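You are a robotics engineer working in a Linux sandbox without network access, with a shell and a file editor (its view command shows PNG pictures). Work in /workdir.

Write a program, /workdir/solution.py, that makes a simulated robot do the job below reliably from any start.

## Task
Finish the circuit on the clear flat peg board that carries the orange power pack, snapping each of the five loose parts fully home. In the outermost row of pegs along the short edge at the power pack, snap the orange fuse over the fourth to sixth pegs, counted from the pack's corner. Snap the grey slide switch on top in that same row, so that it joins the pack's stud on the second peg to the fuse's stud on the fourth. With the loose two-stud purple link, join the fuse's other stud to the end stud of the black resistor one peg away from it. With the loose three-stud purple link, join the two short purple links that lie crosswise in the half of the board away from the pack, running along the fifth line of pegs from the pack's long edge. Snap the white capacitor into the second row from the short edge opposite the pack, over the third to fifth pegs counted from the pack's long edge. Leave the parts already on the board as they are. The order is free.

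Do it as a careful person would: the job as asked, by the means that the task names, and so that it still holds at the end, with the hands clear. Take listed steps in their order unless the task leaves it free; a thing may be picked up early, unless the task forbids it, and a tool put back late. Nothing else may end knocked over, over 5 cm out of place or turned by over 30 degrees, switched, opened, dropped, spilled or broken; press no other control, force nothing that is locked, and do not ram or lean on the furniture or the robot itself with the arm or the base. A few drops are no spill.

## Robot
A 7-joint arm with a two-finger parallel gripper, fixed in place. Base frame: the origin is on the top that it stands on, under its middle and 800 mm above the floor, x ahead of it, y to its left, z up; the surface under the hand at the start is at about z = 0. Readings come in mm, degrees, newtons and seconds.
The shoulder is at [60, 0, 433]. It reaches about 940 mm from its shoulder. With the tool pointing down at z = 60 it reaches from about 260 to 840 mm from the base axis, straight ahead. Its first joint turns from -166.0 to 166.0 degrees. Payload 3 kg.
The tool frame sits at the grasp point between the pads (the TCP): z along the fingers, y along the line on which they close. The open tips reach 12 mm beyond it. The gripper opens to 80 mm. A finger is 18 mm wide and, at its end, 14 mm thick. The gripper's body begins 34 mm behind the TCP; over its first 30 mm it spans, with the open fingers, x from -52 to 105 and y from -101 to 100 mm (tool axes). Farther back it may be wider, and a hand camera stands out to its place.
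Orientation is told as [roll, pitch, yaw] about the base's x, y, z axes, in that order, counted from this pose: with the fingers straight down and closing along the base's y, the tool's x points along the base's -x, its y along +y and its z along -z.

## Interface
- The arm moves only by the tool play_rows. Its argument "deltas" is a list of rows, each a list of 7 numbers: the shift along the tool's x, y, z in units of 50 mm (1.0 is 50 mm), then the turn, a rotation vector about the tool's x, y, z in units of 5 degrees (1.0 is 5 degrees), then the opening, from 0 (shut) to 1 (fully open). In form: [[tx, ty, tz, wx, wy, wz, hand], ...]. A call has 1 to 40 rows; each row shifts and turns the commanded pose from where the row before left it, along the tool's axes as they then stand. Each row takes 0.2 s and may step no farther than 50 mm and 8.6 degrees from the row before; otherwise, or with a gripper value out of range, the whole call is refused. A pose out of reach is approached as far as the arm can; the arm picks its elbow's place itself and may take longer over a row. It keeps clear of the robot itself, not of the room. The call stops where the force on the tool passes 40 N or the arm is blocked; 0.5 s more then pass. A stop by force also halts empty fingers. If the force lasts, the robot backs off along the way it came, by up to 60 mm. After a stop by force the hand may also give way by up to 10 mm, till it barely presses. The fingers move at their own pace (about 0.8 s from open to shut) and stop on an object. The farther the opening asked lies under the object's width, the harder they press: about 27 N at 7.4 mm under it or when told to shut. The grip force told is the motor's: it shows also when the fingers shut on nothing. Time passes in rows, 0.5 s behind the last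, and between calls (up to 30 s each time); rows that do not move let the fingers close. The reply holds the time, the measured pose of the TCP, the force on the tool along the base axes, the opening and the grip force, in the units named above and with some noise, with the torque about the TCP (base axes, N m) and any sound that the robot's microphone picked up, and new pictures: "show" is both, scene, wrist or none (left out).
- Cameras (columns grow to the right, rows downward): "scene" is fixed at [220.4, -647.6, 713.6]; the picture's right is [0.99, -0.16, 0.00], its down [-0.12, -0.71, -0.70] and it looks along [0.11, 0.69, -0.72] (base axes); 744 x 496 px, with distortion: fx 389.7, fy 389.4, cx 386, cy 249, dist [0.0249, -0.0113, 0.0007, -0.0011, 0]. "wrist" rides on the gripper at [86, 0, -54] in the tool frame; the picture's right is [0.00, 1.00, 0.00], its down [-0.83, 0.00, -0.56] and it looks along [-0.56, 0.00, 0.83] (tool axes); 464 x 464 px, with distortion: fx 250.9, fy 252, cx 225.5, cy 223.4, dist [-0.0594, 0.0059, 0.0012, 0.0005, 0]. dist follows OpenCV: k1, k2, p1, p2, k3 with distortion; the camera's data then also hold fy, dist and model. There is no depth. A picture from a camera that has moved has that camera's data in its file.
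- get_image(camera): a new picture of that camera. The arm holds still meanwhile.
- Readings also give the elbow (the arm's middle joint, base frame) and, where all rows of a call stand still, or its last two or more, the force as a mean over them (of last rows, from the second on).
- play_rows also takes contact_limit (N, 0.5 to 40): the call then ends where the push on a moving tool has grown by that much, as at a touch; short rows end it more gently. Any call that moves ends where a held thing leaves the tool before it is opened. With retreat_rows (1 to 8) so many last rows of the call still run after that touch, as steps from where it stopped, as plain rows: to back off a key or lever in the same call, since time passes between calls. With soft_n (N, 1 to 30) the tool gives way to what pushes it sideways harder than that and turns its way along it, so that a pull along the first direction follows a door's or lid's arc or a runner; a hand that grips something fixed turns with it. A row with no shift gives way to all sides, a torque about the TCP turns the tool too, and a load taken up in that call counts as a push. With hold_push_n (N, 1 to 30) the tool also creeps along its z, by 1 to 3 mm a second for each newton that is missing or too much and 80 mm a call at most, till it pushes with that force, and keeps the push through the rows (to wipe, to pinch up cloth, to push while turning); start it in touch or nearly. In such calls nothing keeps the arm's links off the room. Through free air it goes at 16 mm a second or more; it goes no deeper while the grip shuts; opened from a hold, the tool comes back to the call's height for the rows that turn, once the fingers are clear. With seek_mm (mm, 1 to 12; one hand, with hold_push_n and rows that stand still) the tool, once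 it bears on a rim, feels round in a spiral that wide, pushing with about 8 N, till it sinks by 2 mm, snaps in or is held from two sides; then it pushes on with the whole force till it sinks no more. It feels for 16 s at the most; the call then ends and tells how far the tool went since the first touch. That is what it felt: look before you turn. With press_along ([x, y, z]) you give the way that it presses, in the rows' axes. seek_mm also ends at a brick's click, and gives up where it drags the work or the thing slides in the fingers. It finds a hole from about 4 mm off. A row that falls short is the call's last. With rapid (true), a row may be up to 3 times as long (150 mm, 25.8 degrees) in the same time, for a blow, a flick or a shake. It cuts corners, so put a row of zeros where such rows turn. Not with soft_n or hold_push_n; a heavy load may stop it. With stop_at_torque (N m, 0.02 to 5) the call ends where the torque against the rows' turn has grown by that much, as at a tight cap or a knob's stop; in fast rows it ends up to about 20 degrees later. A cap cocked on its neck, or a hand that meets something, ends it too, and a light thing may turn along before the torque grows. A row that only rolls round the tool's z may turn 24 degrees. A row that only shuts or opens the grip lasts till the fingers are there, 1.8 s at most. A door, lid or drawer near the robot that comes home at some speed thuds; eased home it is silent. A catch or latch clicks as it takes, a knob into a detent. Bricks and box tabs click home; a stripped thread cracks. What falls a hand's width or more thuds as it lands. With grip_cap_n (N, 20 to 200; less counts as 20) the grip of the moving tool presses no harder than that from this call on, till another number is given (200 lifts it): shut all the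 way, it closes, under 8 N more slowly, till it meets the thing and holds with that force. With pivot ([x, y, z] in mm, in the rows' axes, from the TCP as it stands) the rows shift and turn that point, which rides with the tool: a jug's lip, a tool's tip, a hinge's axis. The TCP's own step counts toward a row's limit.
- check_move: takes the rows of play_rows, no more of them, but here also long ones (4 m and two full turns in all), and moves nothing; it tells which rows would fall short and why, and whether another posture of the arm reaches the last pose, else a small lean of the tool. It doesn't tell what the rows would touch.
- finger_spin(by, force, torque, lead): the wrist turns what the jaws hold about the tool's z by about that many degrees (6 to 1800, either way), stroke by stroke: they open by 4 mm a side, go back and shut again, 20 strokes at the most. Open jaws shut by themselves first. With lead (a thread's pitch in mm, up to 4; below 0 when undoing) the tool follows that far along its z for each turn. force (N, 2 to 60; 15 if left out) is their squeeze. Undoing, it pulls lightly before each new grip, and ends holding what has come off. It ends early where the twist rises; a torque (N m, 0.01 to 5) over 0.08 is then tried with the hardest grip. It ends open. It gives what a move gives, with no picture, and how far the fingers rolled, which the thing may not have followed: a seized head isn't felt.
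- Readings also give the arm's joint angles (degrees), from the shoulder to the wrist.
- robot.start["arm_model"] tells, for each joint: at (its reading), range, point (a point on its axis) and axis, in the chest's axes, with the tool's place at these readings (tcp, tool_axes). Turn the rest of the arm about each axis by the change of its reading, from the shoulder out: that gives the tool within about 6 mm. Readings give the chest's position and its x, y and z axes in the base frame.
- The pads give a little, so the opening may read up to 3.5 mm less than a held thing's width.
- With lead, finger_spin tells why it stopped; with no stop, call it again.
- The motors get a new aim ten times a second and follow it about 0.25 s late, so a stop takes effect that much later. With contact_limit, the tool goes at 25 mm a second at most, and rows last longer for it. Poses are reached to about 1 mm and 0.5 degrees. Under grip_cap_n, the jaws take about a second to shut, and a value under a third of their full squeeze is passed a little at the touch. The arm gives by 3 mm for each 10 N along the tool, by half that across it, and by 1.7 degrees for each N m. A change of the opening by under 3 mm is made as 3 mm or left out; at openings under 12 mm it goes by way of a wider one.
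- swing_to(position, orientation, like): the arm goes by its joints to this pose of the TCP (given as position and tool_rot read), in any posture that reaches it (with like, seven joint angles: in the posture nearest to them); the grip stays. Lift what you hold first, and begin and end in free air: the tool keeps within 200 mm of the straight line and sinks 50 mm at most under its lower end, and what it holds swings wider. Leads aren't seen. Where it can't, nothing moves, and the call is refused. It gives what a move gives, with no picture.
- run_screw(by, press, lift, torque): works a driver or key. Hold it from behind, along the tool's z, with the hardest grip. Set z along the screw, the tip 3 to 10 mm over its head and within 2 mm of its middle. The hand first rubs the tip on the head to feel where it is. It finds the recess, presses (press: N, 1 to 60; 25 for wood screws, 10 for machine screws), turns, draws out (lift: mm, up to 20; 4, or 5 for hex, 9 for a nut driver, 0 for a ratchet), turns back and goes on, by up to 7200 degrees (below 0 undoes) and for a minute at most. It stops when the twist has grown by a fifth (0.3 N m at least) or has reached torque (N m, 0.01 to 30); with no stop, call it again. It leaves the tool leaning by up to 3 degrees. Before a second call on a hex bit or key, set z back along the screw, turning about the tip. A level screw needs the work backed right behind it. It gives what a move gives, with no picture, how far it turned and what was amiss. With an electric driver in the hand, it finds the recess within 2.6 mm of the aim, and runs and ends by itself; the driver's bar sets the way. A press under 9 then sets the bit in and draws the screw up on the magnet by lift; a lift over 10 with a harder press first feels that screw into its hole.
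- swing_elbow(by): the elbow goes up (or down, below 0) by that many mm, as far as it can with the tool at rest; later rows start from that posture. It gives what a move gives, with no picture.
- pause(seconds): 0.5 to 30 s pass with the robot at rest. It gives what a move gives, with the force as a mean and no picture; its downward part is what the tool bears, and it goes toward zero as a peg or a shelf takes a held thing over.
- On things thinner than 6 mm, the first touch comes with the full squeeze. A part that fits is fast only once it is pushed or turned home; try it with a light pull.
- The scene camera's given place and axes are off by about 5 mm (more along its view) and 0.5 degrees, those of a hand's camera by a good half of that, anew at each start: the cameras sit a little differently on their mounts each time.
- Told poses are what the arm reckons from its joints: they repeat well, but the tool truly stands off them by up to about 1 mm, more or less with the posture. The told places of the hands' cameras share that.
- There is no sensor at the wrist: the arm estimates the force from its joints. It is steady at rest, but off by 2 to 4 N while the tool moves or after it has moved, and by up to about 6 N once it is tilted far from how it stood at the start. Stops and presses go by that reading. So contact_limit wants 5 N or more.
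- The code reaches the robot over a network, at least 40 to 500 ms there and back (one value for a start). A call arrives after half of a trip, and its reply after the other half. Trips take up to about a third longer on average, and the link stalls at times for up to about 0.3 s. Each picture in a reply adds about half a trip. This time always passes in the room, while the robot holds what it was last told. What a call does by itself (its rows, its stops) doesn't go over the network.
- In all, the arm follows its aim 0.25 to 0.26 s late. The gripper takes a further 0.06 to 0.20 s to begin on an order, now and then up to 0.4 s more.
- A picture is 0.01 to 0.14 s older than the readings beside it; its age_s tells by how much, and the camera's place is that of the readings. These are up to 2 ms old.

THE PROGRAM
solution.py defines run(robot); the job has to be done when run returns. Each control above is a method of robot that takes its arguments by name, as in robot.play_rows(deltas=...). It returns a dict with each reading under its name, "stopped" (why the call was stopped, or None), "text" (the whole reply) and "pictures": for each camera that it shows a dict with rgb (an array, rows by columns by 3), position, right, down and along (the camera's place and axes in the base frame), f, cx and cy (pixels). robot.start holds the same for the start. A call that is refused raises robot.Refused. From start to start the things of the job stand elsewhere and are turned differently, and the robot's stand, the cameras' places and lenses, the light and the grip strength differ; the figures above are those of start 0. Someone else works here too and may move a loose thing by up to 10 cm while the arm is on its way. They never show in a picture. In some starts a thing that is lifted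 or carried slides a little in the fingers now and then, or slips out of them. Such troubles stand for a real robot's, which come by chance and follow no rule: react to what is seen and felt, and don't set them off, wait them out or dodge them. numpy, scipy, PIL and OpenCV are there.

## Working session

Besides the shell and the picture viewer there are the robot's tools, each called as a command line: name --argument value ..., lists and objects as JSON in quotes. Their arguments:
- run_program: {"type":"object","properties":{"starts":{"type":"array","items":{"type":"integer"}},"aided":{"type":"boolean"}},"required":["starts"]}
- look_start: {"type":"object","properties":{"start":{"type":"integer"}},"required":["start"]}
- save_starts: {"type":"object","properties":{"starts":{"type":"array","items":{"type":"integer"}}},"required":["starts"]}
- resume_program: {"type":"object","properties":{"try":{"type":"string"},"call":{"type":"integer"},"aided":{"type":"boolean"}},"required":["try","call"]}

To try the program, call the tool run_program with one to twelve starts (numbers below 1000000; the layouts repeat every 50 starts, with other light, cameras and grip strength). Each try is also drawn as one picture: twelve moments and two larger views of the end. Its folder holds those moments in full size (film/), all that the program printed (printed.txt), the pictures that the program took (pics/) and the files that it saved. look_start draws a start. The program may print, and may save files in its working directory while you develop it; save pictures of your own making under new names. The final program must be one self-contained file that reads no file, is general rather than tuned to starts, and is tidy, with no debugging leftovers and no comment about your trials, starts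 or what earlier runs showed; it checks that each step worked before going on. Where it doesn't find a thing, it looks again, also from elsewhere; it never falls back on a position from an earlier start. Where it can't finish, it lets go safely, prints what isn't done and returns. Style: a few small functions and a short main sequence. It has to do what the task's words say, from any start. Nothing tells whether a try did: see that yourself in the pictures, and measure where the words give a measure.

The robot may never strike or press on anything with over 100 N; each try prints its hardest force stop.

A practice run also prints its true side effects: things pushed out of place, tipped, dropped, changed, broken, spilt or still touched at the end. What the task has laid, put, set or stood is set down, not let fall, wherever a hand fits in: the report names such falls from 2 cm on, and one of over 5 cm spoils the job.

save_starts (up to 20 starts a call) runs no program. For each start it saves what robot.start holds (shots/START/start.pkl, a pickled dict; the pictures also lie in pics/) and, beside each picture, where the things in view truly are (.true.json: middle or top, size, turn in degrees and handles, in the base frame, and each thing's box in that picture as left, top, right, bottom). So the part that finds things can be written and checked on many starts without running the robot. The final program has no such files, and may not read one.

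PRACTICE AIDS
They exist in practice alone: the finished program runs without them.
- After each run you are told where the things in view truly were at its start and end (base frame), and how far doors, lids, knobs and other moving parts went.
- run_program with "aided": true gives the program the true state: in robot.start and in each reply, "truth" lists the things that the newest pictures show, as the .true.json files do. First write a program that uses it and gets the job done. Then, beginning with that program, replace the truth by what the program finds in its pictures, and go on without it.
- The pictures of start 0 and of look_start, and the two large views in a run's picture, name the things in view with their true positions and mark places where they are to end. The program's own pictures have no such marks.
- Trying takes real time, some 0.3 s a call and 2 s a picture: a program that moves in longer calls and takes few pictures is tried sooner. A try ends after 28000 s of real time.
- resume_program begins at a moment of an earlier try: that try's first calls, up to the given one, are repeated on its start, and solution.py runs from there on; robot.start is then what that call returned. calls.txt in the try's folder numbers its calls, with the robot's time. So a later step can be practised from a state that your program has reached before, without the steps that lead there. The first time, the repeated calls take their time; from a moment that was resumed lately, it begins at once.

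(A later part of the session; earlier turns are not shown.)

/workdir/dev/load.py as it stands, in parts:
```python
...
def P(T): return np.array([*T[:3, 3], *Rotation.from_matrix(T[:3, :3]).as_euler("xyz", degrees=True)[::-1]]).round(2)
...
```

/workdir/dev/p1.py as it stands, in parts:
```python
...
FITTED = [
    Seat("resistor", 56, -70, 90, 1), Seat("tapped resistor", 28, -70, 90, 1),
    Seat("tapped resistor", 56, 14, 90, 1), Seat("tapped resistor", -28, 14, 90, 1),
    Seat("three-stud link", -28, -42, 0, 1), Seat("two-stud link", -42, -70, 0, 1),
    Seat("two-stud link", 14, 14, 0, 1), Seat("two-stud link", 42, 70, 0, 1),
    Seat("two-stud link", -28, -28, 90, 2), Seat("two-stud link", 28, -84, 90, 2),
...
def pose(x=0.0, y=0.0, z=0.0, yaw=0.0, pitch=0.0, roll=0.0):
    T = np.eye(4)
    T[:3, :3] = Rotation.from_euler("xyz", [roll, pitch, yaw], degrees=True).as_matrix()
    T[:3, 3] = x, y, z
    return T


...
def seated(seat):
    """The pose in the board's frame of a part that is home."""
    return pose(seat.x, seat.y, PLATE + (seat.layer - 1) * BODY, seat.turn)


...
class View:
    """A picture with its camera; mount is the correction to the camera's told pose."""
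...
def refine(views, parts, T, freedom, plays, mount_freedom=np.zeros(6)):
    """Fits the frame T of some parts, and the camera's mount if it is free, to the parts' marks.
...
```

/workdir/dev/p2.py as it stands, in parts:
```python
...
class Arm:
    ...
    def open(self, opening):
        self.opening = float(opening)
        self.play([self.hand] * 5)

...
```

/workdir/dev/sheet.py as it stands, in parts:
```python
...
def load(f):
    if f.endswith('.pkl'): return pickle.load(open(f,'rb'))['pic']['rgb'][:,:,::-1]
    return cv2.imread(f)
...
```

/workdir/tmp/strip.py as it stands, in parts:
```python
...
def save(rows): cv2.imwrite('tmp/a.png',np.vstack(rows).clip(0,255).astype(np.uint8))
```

```bash
cd /workdir; cat dev/p2.py
```

```text
# Moving

def polar(T):
    """A hand pose about the shoulder: distance, bearing, height, twist, pitch and roll."""
    x, y = T[:2, 3] - SHOULDER
    bearing = np.degrees(np.arctan2(y, x))
    roll, pitch, yaw = Rotation.from_matrix(T[:3, :3]).as_euler("xyz", degrees=True)
    return np.array([np.hypot(x, y), bearing, T[2, 3], wrap(yaw - bearing, np.mean(TWIST)), pitch, roll])


def from_polar(distance, bearing, height, twist=0.0, pitch=0.0, roll=0.0):
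    return pose(*SHOULDER, yaw=bearing) @ pose(distance, 0, height, twist, pitch, roll)


def route(start, goal, step=35.0):
    """Hand poses from start to goal that curve round the robot and keep the wrist in its range."""
    first, last = polar(start), polar(goal)
    change = last - first
    length = norm([change[0], change[2], np.radians(change[1]) * max(first[0], last[0])])
    turn = abs(change[1] + change[3]) + norm(change[4:])
    count = int(max(length / step, turn / 7)) + 1
    return [from_polar(*(first + change * (i + 1) / count)) for i in range(count)]


def at_height(T, height):
    return pose(z=height - T[2, 3]) @ T


def perch(T, height=150, twist=None):
    """The upright hand pose high above a pose, or as near to that as the arm reaches."""
    distance, bearing, _, own_twist, _, _ = polar(T)
    return from_polar(np.clip(distance, 355, 730), bearing, height, own_twist if twist is None else twist)


def pressing(point, yaw, lean):
    """The pose of a leaning hand whose fingertips have their lowest edge at a point."""
    return pose(*point, yaw, lean) @ pose(-min(lean, 8), 0, TIP)


def pressings(point, shift):
    """Hand poses that can press on a point all along a shift, leaning where it is too near or too far."""
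    near, far = sorted(norm(point[:2] + part * shift - SHOULDER) for part in (0, 1))
    bearing = polar(pose(*point[:2] + shift / 2))[1]
    if far > 735:
        ways = [(175, np.interp(far, [735, 800], [0, 16]))]
    elif near < 315:
        ways = [(0, np.interp(near, [200, 315], [28, 0]))]
    else:
        ways = [(twist, 0) for twist in (0, 90, 175, -85)]
    return [pressing(point, bearing + twist, lean) for twist, lean in ways]


class Arm:
    def __init__(self, robot):
        self.robot, self.reply = robot, robot.start
        self.opening = 80.0
        self.snaps = self.pops = 0

    @property
    def hand(self):
        return pose(*self.reply["position"], *self.reply["tool_rot"][::-1])

    @property
    def force(self):
        return np.array(self.reply["force"], float)

    @property
    def clicks(self):
        return self.snaps + self.pops

    def note(self, reply):
        """Takes in a reply, counting the parts heard to latch and unlatch; gives why the arm stopped early, or None."""
        self.reply = reply
        sounds = "".join(re.findall(r"heard:.*", reply["text"]))
        self.snaps += sounds.count("snap")
        self.pops += sounds.count("pop")
        return reply["stopped"]

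    def rows(self, path):
        tool = np.diag([-1.0, 1, -1, 1])
        steps = [tool @ inv(start) @ end @ tool for start, end in zip([self.hand] + path, path)]
        turns = [Rotation.from_matrix(step[:3, :3]).as_rotvec(degrees=True) for step in steps]
        return [np.r_[step[:3, 3] / 50, turn / 5, self.opening / 80].tolist() for step, turn in zip(steps, turns)]

    def play(self, path, **options):
        """Runs through hand poses; gives why the arm stopped early, or None."""
        rows = self.rows(path)
        for i in range(0, len(rows), 40):
            if stopped := self.note(self.robot.play_rows(deltas=rows[i:i + 40], **options)):
                return stopped

    def move(self, goal, within=3.0):
        """Goes to a pose and corrects what is left of the error."""
        ends = np.array([[-30, 0, 0], [30, 0, 0]])
        for _ in range(4):
            stopped = self.play(route(self.hand, goal) + [goal])
            if stopped:
                raise Setback(stopped)
            error = abs(apply(self.hand, ends) - apply(goal, ends)).max()
            if error < within:
                return
        if error > 5:
            raise Setback("a pose is out of reach")

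    def rise(self, height=SAFE):
        if self.hand[2, 3] < height - 3:
            self.move(at_height(self.hand, height), within=5.0)

    def swing(self, goal):
        """Goes from one perch to another by the joints, which keeps the elbow upright; gives whether it has."""
        _, bearing, _, twist, _, _ = polar(goal)
        position, orientation = goal[:3, 3].tolist(), [0, 0, float(heading(goal))]
        posture = [float(bearing), 20, 0, 130, 0, 30, float(-twist)]
        try:
            return not self.note(self.robot.swing_to(position=position, orientation=orientation, like=posture))
        except self.robot.Refused:
            return False

    def leave_mast(self):
        """Comes away from the stand's mast. If the forearm lies round it, the hand passes behind it and rises first."""
        _, bearing, height, _, _, _ = polar(self.hand)
        detour = [(480, bearing, height), (480, 170, height)] + [(400, 180, 500, 0, -15), (330, 180, 650, 0, -30)] * 4
        while bearing > 90 and not self.swing(from_polar(480, 80, 280)) and detour:
            self.play(route(self.hand, from_polar(*detour.pop(0))))

    def soar(self, goal):
        """Takes the empty hand to a perch."""
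        self.rise()
        if self.hand[2, 3] < 135:
            self.move(perch(self.hand), within=5.0)
        if not self.swing(goal):
            self.move(goal, within=5.0)

    def approach(self, goal, opening):
        """Takes the empty hand down to a pose from the perch above it."""
        self.soar(perch(goal))
        self.opening = float(opening)
        self.travel(goal, SAFE)

    def travel(self, goal, height):
        """Goes to a pose by way of a height."""
        self.rise(height)
        self.move(at_height(goal, max(height, goal[2, 3])), within=5.0)
        if goal[2, 3] < height:
            self.move(goal, within=2.0)

    def touch(self, goal):
        """Creeps toward a pose till the hand meets something; gives whether it has."""
        return bool(self.play(route(self.hand, goal, 1.0), contact_limit=6.5))

    def open(self, opening):
        self.opening = float(opening)
        self.play([self.hand] * 5)

    def press(self, goal, aslant):
        """Pushes down toward a pose till a snap or 28 N, then eases off. Aslant is the sideways share of the push."""
        rest, snaps, sunk = self.force, self.snaps, np.zeros(3)
        self.touch(goal)
        for _ in range(25):
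            push = self.force - rest
            if self.snaps > snaps or push[2] > 28:
                break
            step = np.append(0.2 * (push[:2] + aslant * push[2]), -1.5)
            sunk += step
            self.play([pose(*step) @ self.hand] * 2)
        eased = pose(*-sunk) @ self.hand
        self.play(route(self.hand, eased, 4.0) + [pose(z=15) @ eased])

    def slide(self, shift):
        """Shifts the hand slowly over the table, then lifts it."""
        self.play([pose(*shift * part) @ self.hand for part in np.linspace(0, 1, int(norm(shift) / 5) + 2)])
        self.rise()

    def drag(self, start, shift):
        """Presses the fingers down at a pose and slides what lies there over the table."""
        self.move(pose(z=14) @ start)
        if not self.touch(pose(z=-5) @ start):
            raise Setback("there was nothing to slide")
        self.play([self.hand] * 5, hold_push_n=13)
        self.slide(shift)
```

```bash
cd /workdir; cat dev/p3.py
```

```text
# The job

class Bench:
    """The arm, and what it knows of the board and the loose parts."""

    def __init__(self, robot):
        self.arm = Arm(robot)
        self.start = None
        self.mount = np.eye(4)
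        self.board = None
        self.dark = None
        self.bearings = []
        self.slid = np.zeros(2)
        self.fitted = list(FITTED)
        self.loose = {}
        self.touched = {}
        self.tried = {}
        self.missed = []
        self.load = self.held = None
        self.wary = self.tipped = False
        self.rolls = 0
        self.spare_presses = 25

    def parts(self):
        return [(seat.name, seated(seat)) for seat in self.fitted]

    def known_parts(self, but=None):
        """The fitted and the loose parts with their poses on the table."""
        return ([(name, self.board @ place) for name, place in self.parts()]
                + [(name, T) for name, T in self.loose.items() if name != but])

    def open_seats(self):
        return [seat for seat in WANTED if seat not in self.fitted]

    def snapped(self):
        return self.fitted[len(FITTED):]

    def unlatched(self):
        """How many of the parts on the board aren't latched, going by the snaps and pops heard."""
        return max(0, len(self.snapped()) - self.arm.snaps + self.arm.pops)

    # Looking

    def look(self):
        return View(self.arm.robot.get_image(camera="wrist")["pictures"]["wrist"], self.mount)

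    def look_from(self, T, height, twist):
        self.arm.soar(perch(T, height, twist))
        return self.look()

    def look_round(self, T, height, spread=0):
        """Views from four sides, one after the other."""
        twists = (-90, 0, 90, 180) if polar(self.arm.hand)[3] < 45 else (180, 90, 0, -90)
        return (self.look_from(T @ pose(yaw=-twist) @ pose(spread), height, twist) for twist in twists)

    def track_board(self, view):
        """Updates the board's pose from a view; gives whether the view bears it out."""
        board, (agree,) = refine([view], self.parts(), self.board, (3, 3, 0, 1, 0, 0), (4, 2))
        if agree.sum() < max(3, 0.6 * len(agree)):
            return False
        self.board = board
        return True

    def check_board(self, view):
        if not self.track_board(view):
            self.find_board([self.board])
            raise Setback("the board has moved")

    def find_board(self, places):
        for place in places:
            for view in self.look_round(place, 270):
                for _, rough in spot(view, "board", 12)[:2]:
                    board, (agree,) = refine([view], self.parts(), rough, (10, 10, 0, 5, 0, 0), (7, 3))
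                    if agree.sum() >= max(12, 0.7 * len(agree)):
                        self.board = board
                        return
        raise Setback("the board isn't in sight")

    def survey(self):
        """Finds the board, calibrates the hand's camera on it, and maps what stands round it."""
        self.arm.leave_mast()
        self.start = self.arm.hand
        scene = View(self.arm.robot.get_image(camera="scene")["pictures"]["scene"], on_hand=False)
        self.find_board([T for _, T in spot(scene, "board", 12) if polar(T)[0] < 950][:3] + [self.start])
        high = list(self.look_round(self.board, 270))
        views = high + list(self.look_round(self.board, 140, spread=45))
        self.board, agree = refine(views, self.parts(), self.board, (5, 5, 0, 2, 0, 0), (7, 3, 2),
                                   mount_freedom=(5, 5, 5, 0.5, 0.5, 0.5))
        if any(marks.sum() < 0.5 * len(marks) - 2 for marks in agree):
            raise Setback("the views of the board disagree")
        self.mount = inv(views[0].told) @ views[0].camera
        self.dark = cKDTree(dark_places(high, self.board)[:, :2])
        names = {seat.name for seat in WANTED}
        for view in high:
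            self.note_parts(view, names - set(self.loose))
        self.search(names)
        self.bearings = [polar(T)[1] for T in (self.board, *self.loose.values())]

    def is_open(self, points):
        """Which points lie on the board or on the open table, not among the things that stand round."""
        return (off_board(self.board, points) < 10) | (self.dark.query(points[..., :2])[0] > 50)

    def on_table(self, name, T):
        """Whether a part lies flat and face up on the table, clear of the board."""
        line = spine(name, T)
        return not self.tipped and line[:, 2].max() < 3 and off_board(self.board, line).min() > KINDS[name].width / 2

    def note_parts(self, view, names):
        """Notes where named parts lie on the table. Half a long link looks like a short one, so the links compete."""
        links = {name for name in KINDS if "link" in name}
        hits = [(score + 0.08 * (name == "three-stud link"), name, T)
                for name in sorted(names | (links if links & names else set()))
                for score, T in recognise(view, name, lambda T: self.on_table(name, T) and self.is_open(T[:3, 3]))]
        for score, name, T in sorted(hits, key=lambda hit: hit[0]):
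            beaten = any(rival > score and norm(other[:2, 3] - T[:2, 3]) < 25 for rival, _, other in hits)
            if name in names and not beaten:
                self.loose[name] = T

    def search(self, names, first=()):
        """Looks round from above all that is known, then round the board, till the named parts are found."""
        ring = [self.board @ pose(yaw=turn) @ pose(280) for turn in range(0, 360, 45)]
        ring = [T for T in sorted(ring, key=lambda T: polar(T)[0]) if self.dark.query(T[:2, 3])[0] > 130]
        visited = []
        while names - set(self.loose):
            places = [T for T in (*first, *self.loose.values(), self.start, *ring, self.board)
                      if all(norm(T[:2, 3] - other[:2, 3]) > 90 for other in visited)]
            if not places:
                return
            visited.append(places[0])
            for view in self.look_round(places[0], 240):
                self.note_parts(view, names - set(self.loose))
                if not names - set(self.loose):
                    return

    def is_known(self, name, T):
        """Whether what looks like the named part at T is rather a like part that is known to lie there."""
        return any(KINDS[other].width == KINDS[name].width and outline(other, place, T[:3, 3]) < 0
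                   and abs(T[:3, 0] @ place[:3, 1]) < 0.3 for other, place in self.known_parts(name))

    def search_closely(self, name, place):
        """Seeks a loose part near a place from four sides at once. It may lie tilted, or be a tipped link."""
        views = list(self.look_round(place, 240))
        for view in views:
            self.track_board(view)
        fits = [refine(views, [(name, pose())], at_height(T, 8), (10, 10, 10, 10, 20, 0), (9, 6, 4, 2))[0]
                for view in views for tone, T in spot(view, name, 14)
                if norm(T[:2, 3] - place[:2, 3]) < 170 and self.is_open(T[:3, 3]) and not self.is_known(name, T)
                and (tone > KINDS[name].least[0] or off_board(self.board, T[:3, 3]) < 60)]
        fits = [T for T in fits if resembles(views, name, T) and not self.is_known(name, T)]
        if fits:
            self.loose[name] = max(fits, key=lambda T: likeness(views, name, T))
            self.tipped = "link" in name and is_on_edge(views, name, self.loose[name])
        elif "link" in name and name in self.touched:
            if (T := stray_link(views, name, self.touched[name], self.known_parts(), self.is_open)) is not None:
                self.loose[name], self.tipped = T, True

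    def locate(self, name):
        """The rough pose of a loose part, freshly seen."""
        last = self.loose.pop(name, self.touched.get(name, self.board))
        self.tipped = False
        if not self.wary:
            self.note_parts(self.look_from(last, 150, 90), {name})
        if name not in self.loose:
            self.search_closely(name, last)
        self.search({name}, [last])
        if name not in self.loose:
            raise Setback(f"the {name} isn't in sight")
        return self.loose[name]

    def track_part(self, view, name, T, freedom, plays):
        view.mask(name, T, True)
        T, (agree,) = refine([view], [(name, pose())], T, freedom, plays)
        if agree.sum() < len(marks(name)) - (2 if KINDS[name].ink else 1):
            raise Setback(f"the {name} isn't where it was expected")
        return T

    def track_load(self, view):
        """Updates the held part's pose in the hand, where it has either slid down or sits a little aside."""
        expected = self.arm.hand @ self.held
        T = self.track_part(view, self.load, expected, (1, 1, 2, 1, 1.5, 0), (6, 3, 2))
        if T[2, 3] > expected[2, 3] - 1.2:
            T = self.track_part(view, self.load, expected, (2, 1, 0.5, 1, 1, 0), (4, 2))
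        self.held = inv(self.arm.hand) @ T

    # Planning

    def has_room(self, hand, spare=0):
        """Whether a hand pose is in range and clear of what stands round the work."""
        return (REACH[0] + spare < norm(apply(hand, WRIST)[:2] - SHOULDER) < REACH[1] - spare
                and TWIST[0] + spare / 4 < polar(hand)[3] < TWIST[1] - spare / 4
                and self.dark.query(apply(hand, PALM)[:, :2])[0].min() > 8 + spare)

    def clash(self, points, name=None):
        """How deep points lie in the board or in the parts, but for the named loose one."""
        local = apply(inv(self.board), points)[:, :2]
        tops = [(abs(local - block[:2]) < block[2:4]).all(1) * block[4] for block in BLOCKS]
        tops += [(tops[0] > 0) * (norm((local + (14, 0)) % 28 - 14, axis=1) < 4) * (PLATE + STUD)]
        tops += [relief(other, T, points) for other, T in self.known_parts(name)]
        return max(0, (np.max(tops, 0) - points[:, 2]).max())

    def is_free(self, hand, spare=0):
        """Whether a hand pose has room, and the gripper's body is clear of the board's pack and lead too."""
        return self.has_room(hand, spare) and not self.clash(apply(hand, PALM))

    def trouble(self, name, T, grip):
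        """How much speaks against a grip on a part that lies at T; 0 if nothing does."""
        hand = T @ gripping(grip)
        distance = norm(apply(hand, WRIST)[:2] - SHOULDER)
        return (abs(distance - np.clip(distance, *REACH)) + 100 * (not TWIST[0] < polar(hand)[3] < TWIST[1])
                + 100 * (not self.has_room(hand))
                + 3 * self.clash(np.vstack([fingers(hand, opening_for(name, grip)), apply(hand, PALM)]), name))

    def best_grip(self, name, T):
        """The plainest good grip on a part that lies at T, rather one unlike those that have just missed it."""
        def cost(grip):
            oddness = abs(grip.at) + grip.side % 180 + grip.lean + 5 * abs(grip.skew + grip.across + grip.cant)
            alike = sum(abs(grip.at - other.at) + abs(opening_for(name, grip) - opening_for(name, other)) < 8
                        for other in self.missed)
            return self.trouble(name, T, grip) + 0.02 * oddness + 5 * alike

        return min(grips(name), key=cost)

    def side(self, seat, board, spare=0):
        """The way round in which the hand can serve a seat, or None. At 180 the camera is away from the pack."""
        for side in (180, 0):
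            hands = (board @ seated(seat) @ pose(at, yaw=side) for at in {seat.grip.at, seat.press})
            if all(norm(hand[:2, 3] - SHOULDER) < FINE_REACH - spare and self.has_room(hand, spare) for hand in hands):
                return side

    def sweep(self, shift):
        """The board's poses along a shift."""
        return [pose(*shift * part) @ self.board for part in np.linspace(0, 1, 12)]

    def in_the_way(self, shift):
        return [name for name, T in self.loose.items()
                if min(off_board(board, spine(name, T)).min() for board in self.sweep(shift)[1:]) < 25]

    def board_can_slide(self, shift):
        rim = grid(*BOARD, 0.08).reshape(-1, 3)
        gaps = [self.dark.query(apply(board, rim)[:, :2])[0].min() for board in self.sweep(shift)]
        return min(gaps) > min(gaps[0] - 3, 14) and self.handle(shift) is not None

    def handle(self, shift):
        """The hand pose on a bare place, nearest the board's middle, by which the board can be slid; or None."""
        for place in HANDLES[is_bare(HANDLES, 15)]:
            for hand in pressings(apply(self.board, place), shift):
                tips = fingers(inv(self.board) @ hand, 0)
                if self.is_free(hand) and self.has_room(pose(*shift) @ hand) and is_bare(tips, 6).all():
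                    return hand

    def plan_slide(self, groups):
        """A short shift of the board, past few loose parts, that brings one of the groups of seats into reach."""
        for seats in groups:
            shifts = (shift for shift in SHIFTS
                      if all(self.side(seat, pose(*shift) @ self.board, 16) is not None for seat in seats))
            for shift in sorted(islice(shifts, 300), key=lambda shift: norm(shift) + 80 * len(self.in_the_way(shift))):
                if self.board_can_slide(shift):
                    return shift
        raise Setback("the board can't be brought into reach")

    def rolling(self, name, T, spare=0):
        """The upright hand pose that takes a link at T by its ends, if the hand can lean to and fro there; or None."""
        for side in (90, -90):
            upright = pose(*T[:2, 3], yaw=heading(T) + side)
            distance, _, _, twist, _, _ = polar(upright)
            hands = [upright @ pose(x * spare, y * spare) @ pinching(lean)
                     for lean in ROLL for x in (-1, 1) for y in (-1, 1)]
            if (abs(twist) < 25 and ROLL_REACH[0] + spare < distance < ROLL_REACH[1] - spare
                    and all(self.is_free(hand) and not self.clash(fingers(hand, 80), name) for hand in hands)):
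                return upright

    def is_handy(self, T):
        """Whether the hand has room to grip the held part anywhere, or to roll it over, if it lies about at T."""
        if self.tipped:
            return self.rolling(self.load, T, 10) is not None
        places = [T @ pose(x, y) for x in (-30, 30) for y in (-8, 8)]
        return any(all(self.is_free(place @ gripping(Grip(side=side)), 15) for place in places) for side in (0, 180))

    def free_place(self, boards):
        """The nearest handy place where the held part has bare table all round, clear of the given boards too."""
        now = self.arm.hand @ self.held
        margin = grid(KINDS[self.load].length / 2 + 35, 45, 0.1).reshape(-1, 3)
        for shift in SHIFTS:
            bearing = polar(pose(*shift) @ now)[1]
            T = pose(*now[:2, 3] + shift, yaw=bearing + 90 if self.tipped else heading(now))
            if (min(self.bearings) - 18 < bearing < max(self.bearings) + 18
                    and all(off_board(board, apply(T, margin)).min() > 0 for board in (self.board, *boards))
                    and self.is_free(T @ inv(self.held)) and self.is_handy(T)
                    and not self.clash(apply(T, margin), self.load)):
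                return T
        raise Setback(f"there is no room for the {self.load}")

    # Sliding

    def slide_board(self, shift):
        hand = self.handle(shift)
        if hand is None:
            raise Setback("the board has no place to slide it by")
        self.arm.approach(pose(z=60) @ hand, 80)
        self.check_board(self.look())
        self.arm.open(0)
        before = self.board
        try:
            self.arm.drag(hand, shift)
        finally:
            self.find_board([self.arm.hand, before])
            self.slid += self.board[:2, 3] - before[:2, 3]

    def bring_in_reach(self, seat):
        """Slides the board, if need be, till the hand can serve a seat; gives the way round in which it can."""
        if self.side(seat, self.board) is None:
            shift = self.plan_slide([{seat, *self.open_seats()}, {seat}])
            for name in self.in_the_way(shift):
                self.move_aside(name, self.locate(name), self.sweep(shift))
            self.slide_board(shift)
        if self.side(seat, self.board) is None:
            raise Setback("the board didn't slide far enough")
        return self.side(seat, self.board)

    def return_board(self):
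        """Slides the board back to where it stood. That goes in stages, because it turns when it is pushed far."""
        for _ in range(3):
            if norm(self.slid) > 15:
                self.slide_board(-self.slid / np.ceil(norm(self.slid) / 120))
        if norm(self.slid) > 15:
            raise Setback("the board isn't back in its place")

    # Handling

    def pick(self, name, T, grip):
        """Grips a loose part and lifts it. The hand looks twice on the way down, or else feels its way."""
        arm, hold = self.arm, gripping(grip)
        if not self.has_room(T @ hold):
            raise Setback(f"the hand has no room at the {name}")
        self.touched[name] = T
        arm.approach(T @ hold @ pose(z=45), opening_for(name, grip))
        if self.on_table(name, T) and not self.clash(fingers(T @ hold, arm.opening), name):
            for height, plays in ((12, (5, 2)), (6, (2,))):
                T = at_height(self.track_part(self.look(), name, T, (5, 5, 0.5, 5, 0, 0), plays), 0)
                arm.move(T @ hold @ pose(z=height), 1.0)
        else:
            arm.move(T @ hold @ pose(z=24), 1.0)
        arm.touch(pose(z=0 if grip.cant else -0.6) @ T @ hold)
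        short = (arm.hand - T @ hold)[2, 3]
        if short > 2.5 + 0.5 * len(self.missed):
            raise Setback(f"the fingers met something beside the {name}")
        arm.open(0)
        if not (1 if self.tipped else span(name, grip) - 4) < arm.reply["gripper_width"] < span(name, grip) + 2:
            arm.open(opening_for(name, grip))
            raise Setback(f"the {name} isn't in the fingers")
        self.load, self.held = name, inv(pose(z=short) @ gripping(grip._replace(skew=0, cant=0)))
        arm.move(pose(z=CARRY - spine(name, T)[:, 2].min()) @ arm.hand)

    def release(self):
        self.loose[self.load] = self.touched[self.load] = self.arm.hand @ self.held
        self.arm.open(np.clip(self.arm.reply["gripper_width"] + 5, 17, 80))
        self.load = None
        self.arm.move(pose(z=25) @ self.arm.hand)

    def carry(self, goal):
        """Takes the held part to above a pose, as low as the pack and its lead allow."""
        hand = at_height(goal, CARRY) @ inv(self.held)
        width = KINDS[self.load].width
        load = apply(self.held, grid(KINDS[self.load].length / 2 + 10, width / 2 + 20, 0.1).reshape(-1, 3))
        way = route(at_height(self.arm.hand, hand[2, 3]), hand, 10)
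        self.arm.travel(hand, hand[2, 3] + max(self.clash(apply(T, np.vstack([load, PALM])), self.load) for T in way))

    def place(self, seat):
        """Sets the held part on its seat, guided by the marks on the part and on the board."""
        arm, name = self.arm, seat.name
        self.carry(self.board @ seated(seat))
        for height, follow_board in ((7, self.check_board), (4, self.track_board)):
            view = self.look()
            view.mask(name, arm.hand @ self.held, False)
            follow_board(view)
            self.track_load(view)
            goal = self.board @ seated(seat) @ inv(self.held)
            arm.move(pose(z=height) @ goal, 0.6)
        arm.touch(pose(z=-2) @ goal)
        self.release()

    def miss(self, seat):
        """How far the points of the part at a seat lie beside their places."""
        view = self.look()
        self.track_board(view)
        home = self.board @ seated(seat)
        T = self.track_part(view, seat.name, home @ pose(z=1), (2, 2, 0.5, 2, 1, 0), (3, 2))
        return (spine(seat.name, T) - spine(seat.name, home))[:, :2]

    def square(self, seat):
        """Sets the part just placed straight by a light squeeze, if it has come to lie askew on its seat."""
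        arm, width = self.arm, KINDS[seat.name].width
        for _ in range(3):
            if not 1.1 < abs(self.miss(seat) @ (self.board @ seated(seat))[:2, 1]).max() < 4:
                return
            hand = self.board @ seated(seat) @ inv(self.held)
            arm.open(width + 8)
            arm.move(pose(z=10) @ hand)
            arm.move(pose(z=1.5) @ hand, 0.5)
            arm.open(width - 1)
            arm.open(width + 5)
            arm.move(pose(z=25) @ hand)

    def hover(self, seat, side):
        self.arm.approach(self.board @ seated(seat) @ pose(z=40, yaw=side), KINDS[seat.name].width + 8)

    def push(self, seat, side, aslant=np.zeros(2)):
        """Presses once on the part at a seat. The fingers stand astride a slider."""
        top = self.board @ seated(seat) @ pose(seat.press, 0, BODY + TIP, side)
        self.arm.open(13 if seat.name == "switch" else 0)
        self.arm.move(pose(z=20) @ top)
        self.arm.move(pose(z=8) @ top, 0.7)
        self.arm.press(pose(z=-3) @ top, aslant)

    def snap(self, seat, side):
        """Presses a seated part down and toward its place till it is heard to latch, or another to spring."""
        for _ in range(5):
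            miss = self.miss(seat)
            if norm(miss, axis=1).max() > 3.5:
                raise Setback(f"the {seat.name} lies beside its seat")
            self.push(seat, side, -0.35 * miss.mean(0) / max(norm(miss.mean(0)), 0.8))
            if self.arm.clicks > self.tried[seat]:
                return
            self.arm.open(KINDS[seat.name].width + 8)
        raise Setback(f"the {seat.name} didn't snap home")

    def secure(self):
        """Presses parts again till all are latched; first the newest, if only one is loose."""
        while self.unlatched() and self.spare_presses > 0:
            for seat in self.snapped()[-1:] * (3 if self.unlatched() == 1 else 0) + SPRINGY:
                if self.unlatched() and seat in self.fitted:
                    self.spare_presses -= 1
                    side = self.bring_in_reach(seat)
                    self.hover(seat, side)
                    self.check_board(self.look())
                    self.push(seat, side)

    def lay_aside(self, boards=()):
        """Sets the held part down on the bare table."""
        T = self.free_place(boards)
        self.carry(T)
        self.arm.move(pose(z=12) @ T @ inv(self.held))
        self.arm.touch(pose(z=-6) @ T @ inv(self.held))
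        self.release()

    def draw_clear(self, name, T):
        """Slides a part that lies against the board away from it, with a finger on either side of its middle."""
        local = apply(inv(self.board), T[:3, 3])[:2]
        axis = np.argmax(abs(local) - BOARD)
        hands = [pose(*T[:2, 3], T[2, 3] + BODY + TIP, heading(T) + side) for side in (-90, 90)]
        hand = max(hands, key=lambda hand: self.has_room(hand) - self.clash(apply(hand, PALM)))
        self.arm.approach(pose(z=40) @ hand, 22)
        self.arm.drag(hand, 40 * np.sign(local[axis]) * self.board[:2, axis])

    def draw_near(self, name, T):
        """Rakes a part that lies too far off into reach, with the leaning fingers set down behind it."""
        distance, bearing, _, twist, _, _ = polar(T)
        skew = twist % 180 - 90
        behind = KINDS[name].width / 2 + 6 + 0.4 * max(abs(skew) - 15, 0)
        way = pose(*T[:2, 3], 3.5, bearing + 180 + np.clip(skew, -15, 15))
        start = pressing(apply(way, (-behind, 0, 0)), heading(way), 36)
        shift = (distance + 20 - REACH[1]) * way[:2, 0]
        self.arm.approach(pose(z=12) @ start, 0)
        self.arm.touch(start)
        self.arm.slide(shift)
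        self.loose[name] = pose(*shift) @ T

    def move_aside(self, name, T, boards=()):
        """Takes a part to a free place."""
        grip = self.best_grip(name, T)
        if polar(T)[0] > REACH[1] and not self.has_room(T @ gripping(grip)):
            return self.draw_near(name, T)
        tips = fingers(T @ gripping(grip), opening_for(name, grip))
        if off_board(self.board, T[:3, 3]) > 0 and self.clash(tips, name) > 1:
            return self.draw_clear(name, T)
        self.missed.append(grip)
        self.pick(name, T, grip)
        self.missed.clear()
        self.lay_aside(boards)

    def roll_over(self, name, upright):
        """Pinches a tipped link by its ends and rolls it onto its next face, twice one way and twice the other."""
        arm, (first, last) = self.arm, ROLL if self.rolls % 4 < 2 else ROLL[::-1]
        self.rolls += 1
        arm.approach(pose(z=15) @ upright @ pinching(first), 80)
        arm.touch(upright @ pinching(first))
        arm.open(0)
        if abs(arm.reply["gripper_width"] - KINDS[name].length) > 4:
            arm.open(80)
            raise Setback(f"the {name} isn't held by its ends")
        self.load, self.held = name, inv(arm.hand) @ self.loose[name]
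        arm.travel(pose(z=8) @ upright @ pinching(last), 35)
        arm.touch(pose(z=-2) @ upright @ pinching(last))
        self.release()

    def fetch(self, name, found, grip):
        """Picks a loose part up, after moving or righting it if it can't be gripped that way as it was found."""
        for _ in range(TRIES):
            for T in sorted((found, found @ pose(yaw=180)), key=lambda T: abs(polar(T @ gripping(grip))[3] - 45)):
                if self.on_table(name, T) and not self.trouble(name, T, grip):
                    return self.pick(name, T, grip)
            if self.tipped and (upright := self.rolling(name, found)) is not None:
                self.roll_over(name, upright)
            else:
                self.move_aside(name, found)
            found = self.locate(name)
        raise Setback(f"the {name} can't be brought to hand")

    def next_seat(self):
        """An untried seat whose support is in place, rather one that is in reach and whose part is too; or None."""
        missing = [seat.name for seat in self.open_seats()]
        ready = [seat for seat in WANTED if seat not in self.tried and seat.after not in missing]
        if ready:
            seat = min(ready, key=lambda seat: (max(polar(self.loose.get(seat.name, self.board))[0], REACH[1]),
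                                                self.side(seat, self.board) is None))
            self.tried[seat] = self.arm.clicks
            return seat

    def fit(self, seat):
        side = self.bring_in_reach(seat)
        found = self.locate(seat.name)
        if self.tipped or apart(seat.name, found, self.board @ seated(seat)) > 2:
            self.fetch(seat.name, found, seat.grip._replace(side=side))
            self.place(seat)
            self.square(seat)
        else:
            self.hover(seat, side)
        self.snap(seat, side)
        self.fitted.append(seat)
        del self.loose[seat.name]

    def free_hand(self):
        """Lays aside a part that is still held, or notes where it slipped out; then lifts the hand."""
        self.arm.play([self.arm.hand])
        if self.load and self.arm.reply["gripper_width"] > 1:
            try:
                self.lay_aside()
            except Setback:
                self.arm.touch(at_height(self.arm.hand, 0))
                self.release()
        elif self.load:
            self.loose[self.load] = self.touched[self.load] = self.arm.hand
            self.load = None
        self.arm.rise()

    def persist(self, step, *args):
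        """Tries a step till it works, each time with a free hand and every other time warily; gives whether it has."""
        for attempt in range(TRIES):
            self.wary = attempt % 2 == 1
            try:
                self.free_hand()
                step(*args)
                return True
            except Exception as setback:
                print("Setback:", setback)
        return False


def run(robot):
    bench = Bench(robot)
    if bench.persist(bench.survey):
        while seat := bench.next_seat():
            bench.persist(bench.fit, seat)
            bench.persist(bench.secure)
        for step in (bench.return_board, bench.secure, bench.return_board):
            bench.persist(step)
    bench.persist(bench.arm.rise, 150)
    for seat in WANTED:
        print(f"Fitted: the {seat.name}." if seat in bench.fitted else f"Not done: the {seat.name} isn't snapped home.")
    if bench.unlatched():
        print(f"Not done: {bench.unlatched()} of the parts on the board won't stay latched.")
    if norm(bench.slid) > 15:
        print("Not done: the board isn't back where it stood.")
```

```bash
cd /workdir; cat dev/load.py; ls runs/071_start26/pics | head -40; head -60 runs/071_start26/calls.txt; cat runs/071_start26/pics/$(ls runs/071_start26/pics | grep json | sed -n 3p)
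```

```text
import sys, os
sys.path.insert(0, '/workdir/dev')
exec("".join(open(f'/workdir/dev/p{i}.py').read() for i in (1, 2, 3)))
import geo, pickle
np.set_printoptions(suppress=True, linewidth=170, precision=2)
def P(T): return np.array([*T[:3, 3], *Rotation.from_matrix(T[:3, :3]).as_euler("xyz", degrees=True)[::-1]]).round(2)
def true_board(s):
    b = [x for x in geo.things(s) if x['name'] == 'circuit board'][0]
    return pose(*b['centre'][:2], 0, b['yaw'])
000_scene.json
000_scene.png
000_wrist.json
000_wrist.png
002_scene.json
002_scene.png
005_wrist.json
005_wrist.png
007_wrist.json
007_wrist.png
010_wrist.json
010_wrist.png
012_wrist.json
012_wrist.png
015_wrist.json
015_wrist.png
017_wrist.json
017_wrist.png
019_wrist.json
019_wrist.png
022_wrist.json
022_wrist.png
024_wrist.json
024_wrist.png
027_scene.json
027_scene.png
029_wrist.json
029_wrist.png
031_wrist.json
031_wrist.png
034_wrist.json
034_wrist.png
037_wrist.json
037_wrist.png
039_wrist.json
039_wrist.png
041_wrist.json
041_wrist.png
044_wrist.json
044_wrist.png
1 0.8 s play_rows
2 0.9 s get_image
3 14.6 s swing_to
4 14.7 s get_image
5 16.5 s swing_to
6 16.6 s get_image
7 19.6 s swing_to
8 19.7 s get_image
9 22.7 s swing_to
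10 22.8 s get_image
11 25.8 s swing_to
12 25.9 s get_image
13 27.4 s swing_to
14 27.5 s get_image
15 30.5 s swing_to
16 30.6 s get_image
17 33.3 s swing_to
18 33.4 s get_image
19 36.4 s swing_to
20 36.5 s get_image
21 41.5 s play_rows
22 41.7 s get_image
23 44.6 s swing_to
24 44.8 s get_image
25 46.6 s swing_to
26 46.7 s get_image
27 49.7 s swing_to
28 49.8 s get_image
29 52.8 s swing_to
30 52.9 s get_image
31 55.9 s swing_to
32 56.1 s get_image
33 57.5 s swing_to
34 57.6 s get_image
35 60.7 s swing_to
36 60.8 s get_image
37 63.5 s swing_to
38 63.6 s get_image
39 66.6 s swing_to
40 66.7 s get_image
41 71.5 s play_rows
42 71.6 s get_image
43 74.5 s swing_to
44 74.6 s get_image
45 76.4 s swing_to
46 76.5 s get_image
47 79.5 s swing_to
48 79.7 s get_image
49 82.6 s swing_to
50 82.8 s get_image
51 85.8 s swing_to
52 85.9 s get_image
53 87.3 s swing_to
54 87.5 s get_image
55 90.6 s swing_to
56 90.7 s get_image
57 93.4 s swing_to
58 93.5 s get_image
59 96.5 s swing_to
60 96.6 s get_image
{"position": [221.6, -497.5, 554.1], "right": [0.8418, -0.5397, 0.0], "down": [-0.3095, -0.4827, -0.8193], "along": [0.4422, 0.6897, -0.5734], "f": 342.9, "cx": 386.0, "cy": 249.0, "fy": 342.6, "dist": [0.0249, -0.0113, 0.0007, -0.0011, 0], "model": "radial", "age_s": 0.037}
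```

```bash
cd /workdir; cat runs/071_start25/printed.txt; ls runs/071_start25; grep -c . runs/071_start25/calls.txt; grep -n -i "snap\|pop\|heard" runs/071_start25/calls.txt | head -60; cat dev/dbg.py
```

```text
Setback: stopped in row 10: the held thing left the tool; the commanded pose is now the measured one
Setback: stopped in row 3: the held thing left the tool; the commanded pose is now the measured one
Fitted: the fuse.
Fitted: the switch.
Fitted: the capacitor.
Fitted: the two-stud link.
Fitted: the three-stud link.
Not done: 1 of the parts on the board won't stay latched.
calls.txt
film
film.png
pics
printed.txt
solution.py
963


# ---- development log (never in the final program)
import pickle, sys, traceback
np.set_printoptions(suppress=True, linewidth=170, precision=2)
_log = []
def L(*a): _log.append(" ".join(str(x) for x in a))
def P(T): return np.array([*T[:3, 3], *Rotation.from_matrix(T[:3, :3]).as_euler("xyz", degrees=True)[::-1]]).round(2)
def _who():
    f = sys._getframe(2); out = []
    while f and f.f_code.co_name != "run" and len(out) < 4:
        if f.f_code.co_name not in ("play", "<genexpr>", "<listcomp>", "w"): out.append(f.f_code.co_name)
        f = f.f_back
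    return "/".join(out[::-1])
_KEYS = ('t','position','tool_rot','force','moment','gripper_width','grip_force','joint angles','elbow','chest position','chest axes')
class Spy:
    def __init__(s, r): s.r = r; s.start = r.start; s.Refused = r.Refused; s.n = 0; s.tip = None; s.last = r.start
    def __getattr__(s, k):
        def call(**kw):
            s.n += 1
            o = getattr(s.r, k)(**kw)
            if k == "get_image":
                pickle.dump({"pic": o["pictures"][kw["camera"]], "truth": o.get("truth"), "read": {x: s.last[x] for x in _KEYS}}, open(f"v{s.n:03d}.pkl", "wb"))
                L(f"#{s.n} {_who()} PIC", kw["camera"])
                tip = [f"{x['name'][:5]} {x['centre']} t{x['tilt']}" for x in o.get("truth") or [] if ("link" in x["name"] or "module" in x["name"]) and x.get("tilt", 0) > 45 and x["centre"][2] < 35]
                if tip and tip != getattr(s, "tip", None): L("   DROP-TRUTH", *tip); s.tip = tip
                for x in o.get("truth") or []:
                    if x["name"] in ("circuit board", "slide switch module", "fuse module", "capacitor module", "upper medium link") and TRUTH: L("      T", x["name"], x.get("centre"), x.get("yaw"), x.get("tilt"))
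            elif "position" in o:
                s.last = o
                extra = [l[:160] for l in o["text"].split("\n") if l.split(":")[0] not in _KEYS and not l.startswith(("joints allow", "truth", "stopped"))]
                L(f"#{s.n} {_who()} t{o['t']}", o["position"], o["tool_rot"], "F", o["force"], "w", o["gripper_width"], o["grip_force"], (o["stopped"] or "")[:100], *extra)
            else:
                L(f"#{s.n} {_who()}", k, o["text"][:400])
            return o
        return call
TRUTH = False
_refine = refine
def refine(views, parts, T, freedom, plays, mount_freedom=np.zeros(6)):
    out, agree = _refine(views, parts, T, freedom, plays, mount_freedom)
    if len(views) == 1 or len(parts) > 1: L("   refine", parts[0][0] if len(parts) == 1 else "board", P(out), "d", P(inv(T) @ out), [f"{a.sum()}/{len(a)}" for a in agree], P(inv(views[0].told) @ views[0].camera) if np.any(mount_freedom) else "")
    return out, agree
_recognise = recognise
def recognise(view, name, *a):
    out = _recognise(view, name, *a)
    if out: L("   seen", name, [(round(float(s), 2), P(T)[:4].round().tolist()) for s, T in out])
    return out
_search_closely = Bench.search_closely
def search_closely(self, name, place):
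    _search_closely(self, name, place)
    L("   ON BOARD", name, *([P(self.loose[name])[:5].round(1), "rel", P(inv(self.board) @ self.loose[name])[:4].round(), "TIPPED" * bool(self.tipped)] if name in self.loose else [None]))
Bench.search_closely = search_closely
_pick = Bench.pick
def pick(self, name, T, grip):
    L("   PICK", name, tuple(grip), "trouble", round(self.trouble(name, T, grip), 1))
    _pick(self, name, T, grip)
Bench.pick = pick
_roll_over = Bench.roll_over
def roll_over(self, name, T):
    L("   ROLL", name, P(T)[:4].round(1))
    _roll_over(self, name, T)
Bench.roll_over = roll_over
def _init(self, *a):
    Exception.__init__(self, *a); L("!! SETBACK", *a); print("#", _spy.n, end=" ")
Setback.__init__ = _init
_run = run
def run(robot):
    global _spy
    _spy = Spy(robot)
    try: _run(_spy)
    except Exception: L(traceback.format_exc()); print(traceback.format_exc()[-600:])
    finally: open("log.txt", "w").write("\n".join(_log) + "\n")
```

```bash
cd /workdir; cat > tmp/s26.py <<'E'
exec(open('/workdir/dev/load.py').read())
import json
from PIL import Image
d='runs/071_start26/pics/'
def V(n, mount=np.eye(4)):
    p=json.load(open(f'{d}{n:03d}_wrist.json')); p['rgb']=np.array(Image.open(f'{d}{n:03d}_wrist.png').convert('RGB'))
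    return View(p, mount)
ns=[7,10,12,15,17,19,22,24]
import glob
print(sorted(glob.glob(d+'*wrist.png'))[:14])
ns=[int(os.path.basename(f)[:3]) for f in sorted(glob.glob(d+'*wrist.png'))]
print(ns[:25])
views=[V(n) for n in ns[2:10]]
parts=[(s.name,seated(s)) for s in FITTED]
b=pose(531,86,0,18)
for y in (18,198,108,288):
    b1,(a,)=refine([V(ns[1])],parts,pose(531,86,0,y),(10,10,0,5,0,0),(7,3)); print(y,P(b1),a.sum(),len(a))
ims=[np.array(Image.open(f'{d}{n:03d}_wrist.png').convert('RGB')) for n in ns[2:10]]
Image.fromarray(np.vstack([np.hstack(ims[:4]),np.hstack(ims[4:])])).save('tmp/s26.png')
E
python3 tmp/s26.py
```

```text
['runs/071_start26/pics/000_wrist.png', 'runs/071_start26/pics/005_wrist.png', 'runs/071_start26/pics/007_wrist.png', 'runs/071_start26/pics/010_wrist.png', 'runs/071_start26/pics/012_wrist.png', 'runs/071_start26/pics/015_wrist.png', 'runs/071_start26/pics/017_wrist.png', 'runs/071_start26/pics/019_wrist.png', 'runs/071_start26/pics/022_wrist.png', 'runs/071_start26/pics/024_wrist.png', 'runs/071_start26/pics/029_wrist.png', 'runs/071_start26/pics/031_wrist.png', 'runs/071_start26/pics/034_wrist.png', 'runs/071_start26/pics/037_wrist.png']
[0, 5, 7, 10, 12, 15, 17, 19, 22, 24, 29, 31, 34, 37, 39, 41, 44, 46, 49, 53, 55, 58, 60, 63, 65]
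18 [524.01  90.34   0.    17.81   0.     0.  ] 32 32
198 [ 523.85   90.66    0.   -162.16    0.      0.  ] 13 32
108 [522.91  88.58   0.   109.33   0.     0.  ] 2 32
288 [528.22  79.69   0.   -71.95   0.     0.  ] 2 32
```

View /workdir/tmp/s26.png

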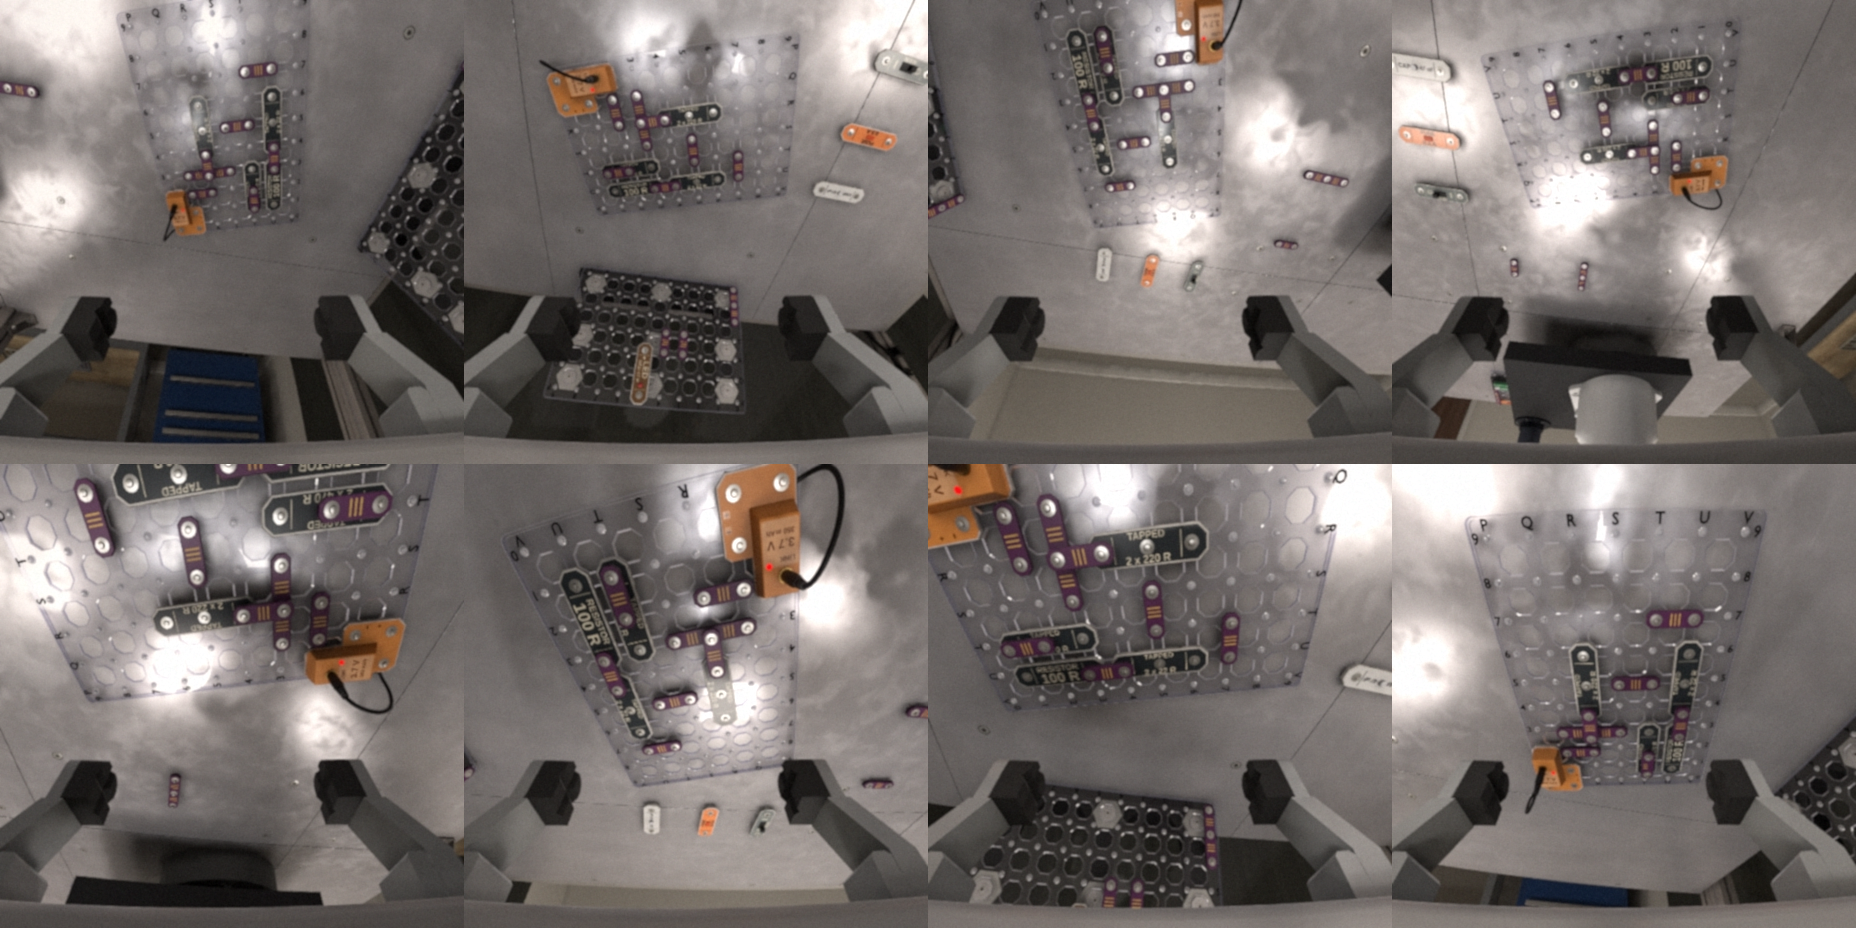

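```bash
cd /workdir; cat >> tmp/s26.py <<'E'
b1,(a,)=refine([V(ns[1])],parts,pose(531,86,0,18),(10,10,0,5,0,0),(7,3))
for plays in ((7,),(7,3),(7,3,2),(7,7,3,2),(10,7,3,2)):
    views=[V(n) for n in ns[2:10]]
    b2,agree=refine(views,parts,b1,(5,5,0,2,0,0),plays,mount_freedom=(5,5,5,.5,.5,.5))
    print(plays,P(b2),[f"{a.sum()}/{len(a)}" for a in agree],P(inv(views[0].told)@views[0].camera))
for n in ns[2:10]:
    b2,(a,)=refine([V(n)],parts,pose(531,86,0,18),(10,10,0,5,0,0),(10,7,3)); print(n,P(b2),a.sum(),len(a))
E
python3 tmp/s26.py | tail -14
```

```text
288 [528.22  79.69   0.   -71.95   0.     0.  ] 2 32
(7,) [522.09  91.21   0.    17.84   0.     0.  ] ['31/32', '6/32', '1/32', '5/32', '0/32', '0/29', '0/32', '24/24'] [-2.78 -5.52  2.05  0.19  0.15 -0.55]
(7, 3) [522.11  91.24   0.    17.89   0.     0.  ] ['31/32', '6/32', '2/32', '7/32', '0/32', '0/29', '0/32', '24/24'] [-2.9  -5.51  2.03  0.15  0.19 -0.54]
(7, 3, 2) [522.1   91.26   0.    17.88   0.     0.  ] ['31/32', '6/32', '2/32', '6/32', '0/32', '0/29', '0/32', '24/24'] [-2.86 -5.52  2.03  0.16  0.18 -0.54]
(7, 7, 3, 2) [522.1   91.26   0.    17.88   0.     0.  ] ['31/32', '6/32', '2/32', '6/32', '0/32', '0/29', '0/32', '24/24'] [-2.87 -5.52  2.03  0.16  0.18 -0.54]
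(10, 7, 3, 2) [531.13  86.44   0.    17.92   0.     0.  ] ['31/32', '31/32', '32/32', '32/32', '27/27', '30/30', '32/32', '24/24'] [ 3.58  1.33  5.57  0.21  0.38 -0.23]
7 [524.18  90.21   0.    17.83   0.     0.  ] 31 32
10 [527.72  79.66   0.    18.     0.     0.  ] 31 32
12 [537.78  82.83   0.    17.97   0.     0.  ] 32 32
15 [534.51  93.25   0.    17.96   0.     0.  ] 32 32
17 [534.63  91.22   0.    17.86   0.     0.  ] 12 27
19 [536.42  83.6    0.    17.92   0.     0.  ] 20 30
22 [528.36  79.35   0.    18.     0.     0.  ] 10 32
24 [525.78  88.07   0.    17.87   0.     0.  ] 23 24
```

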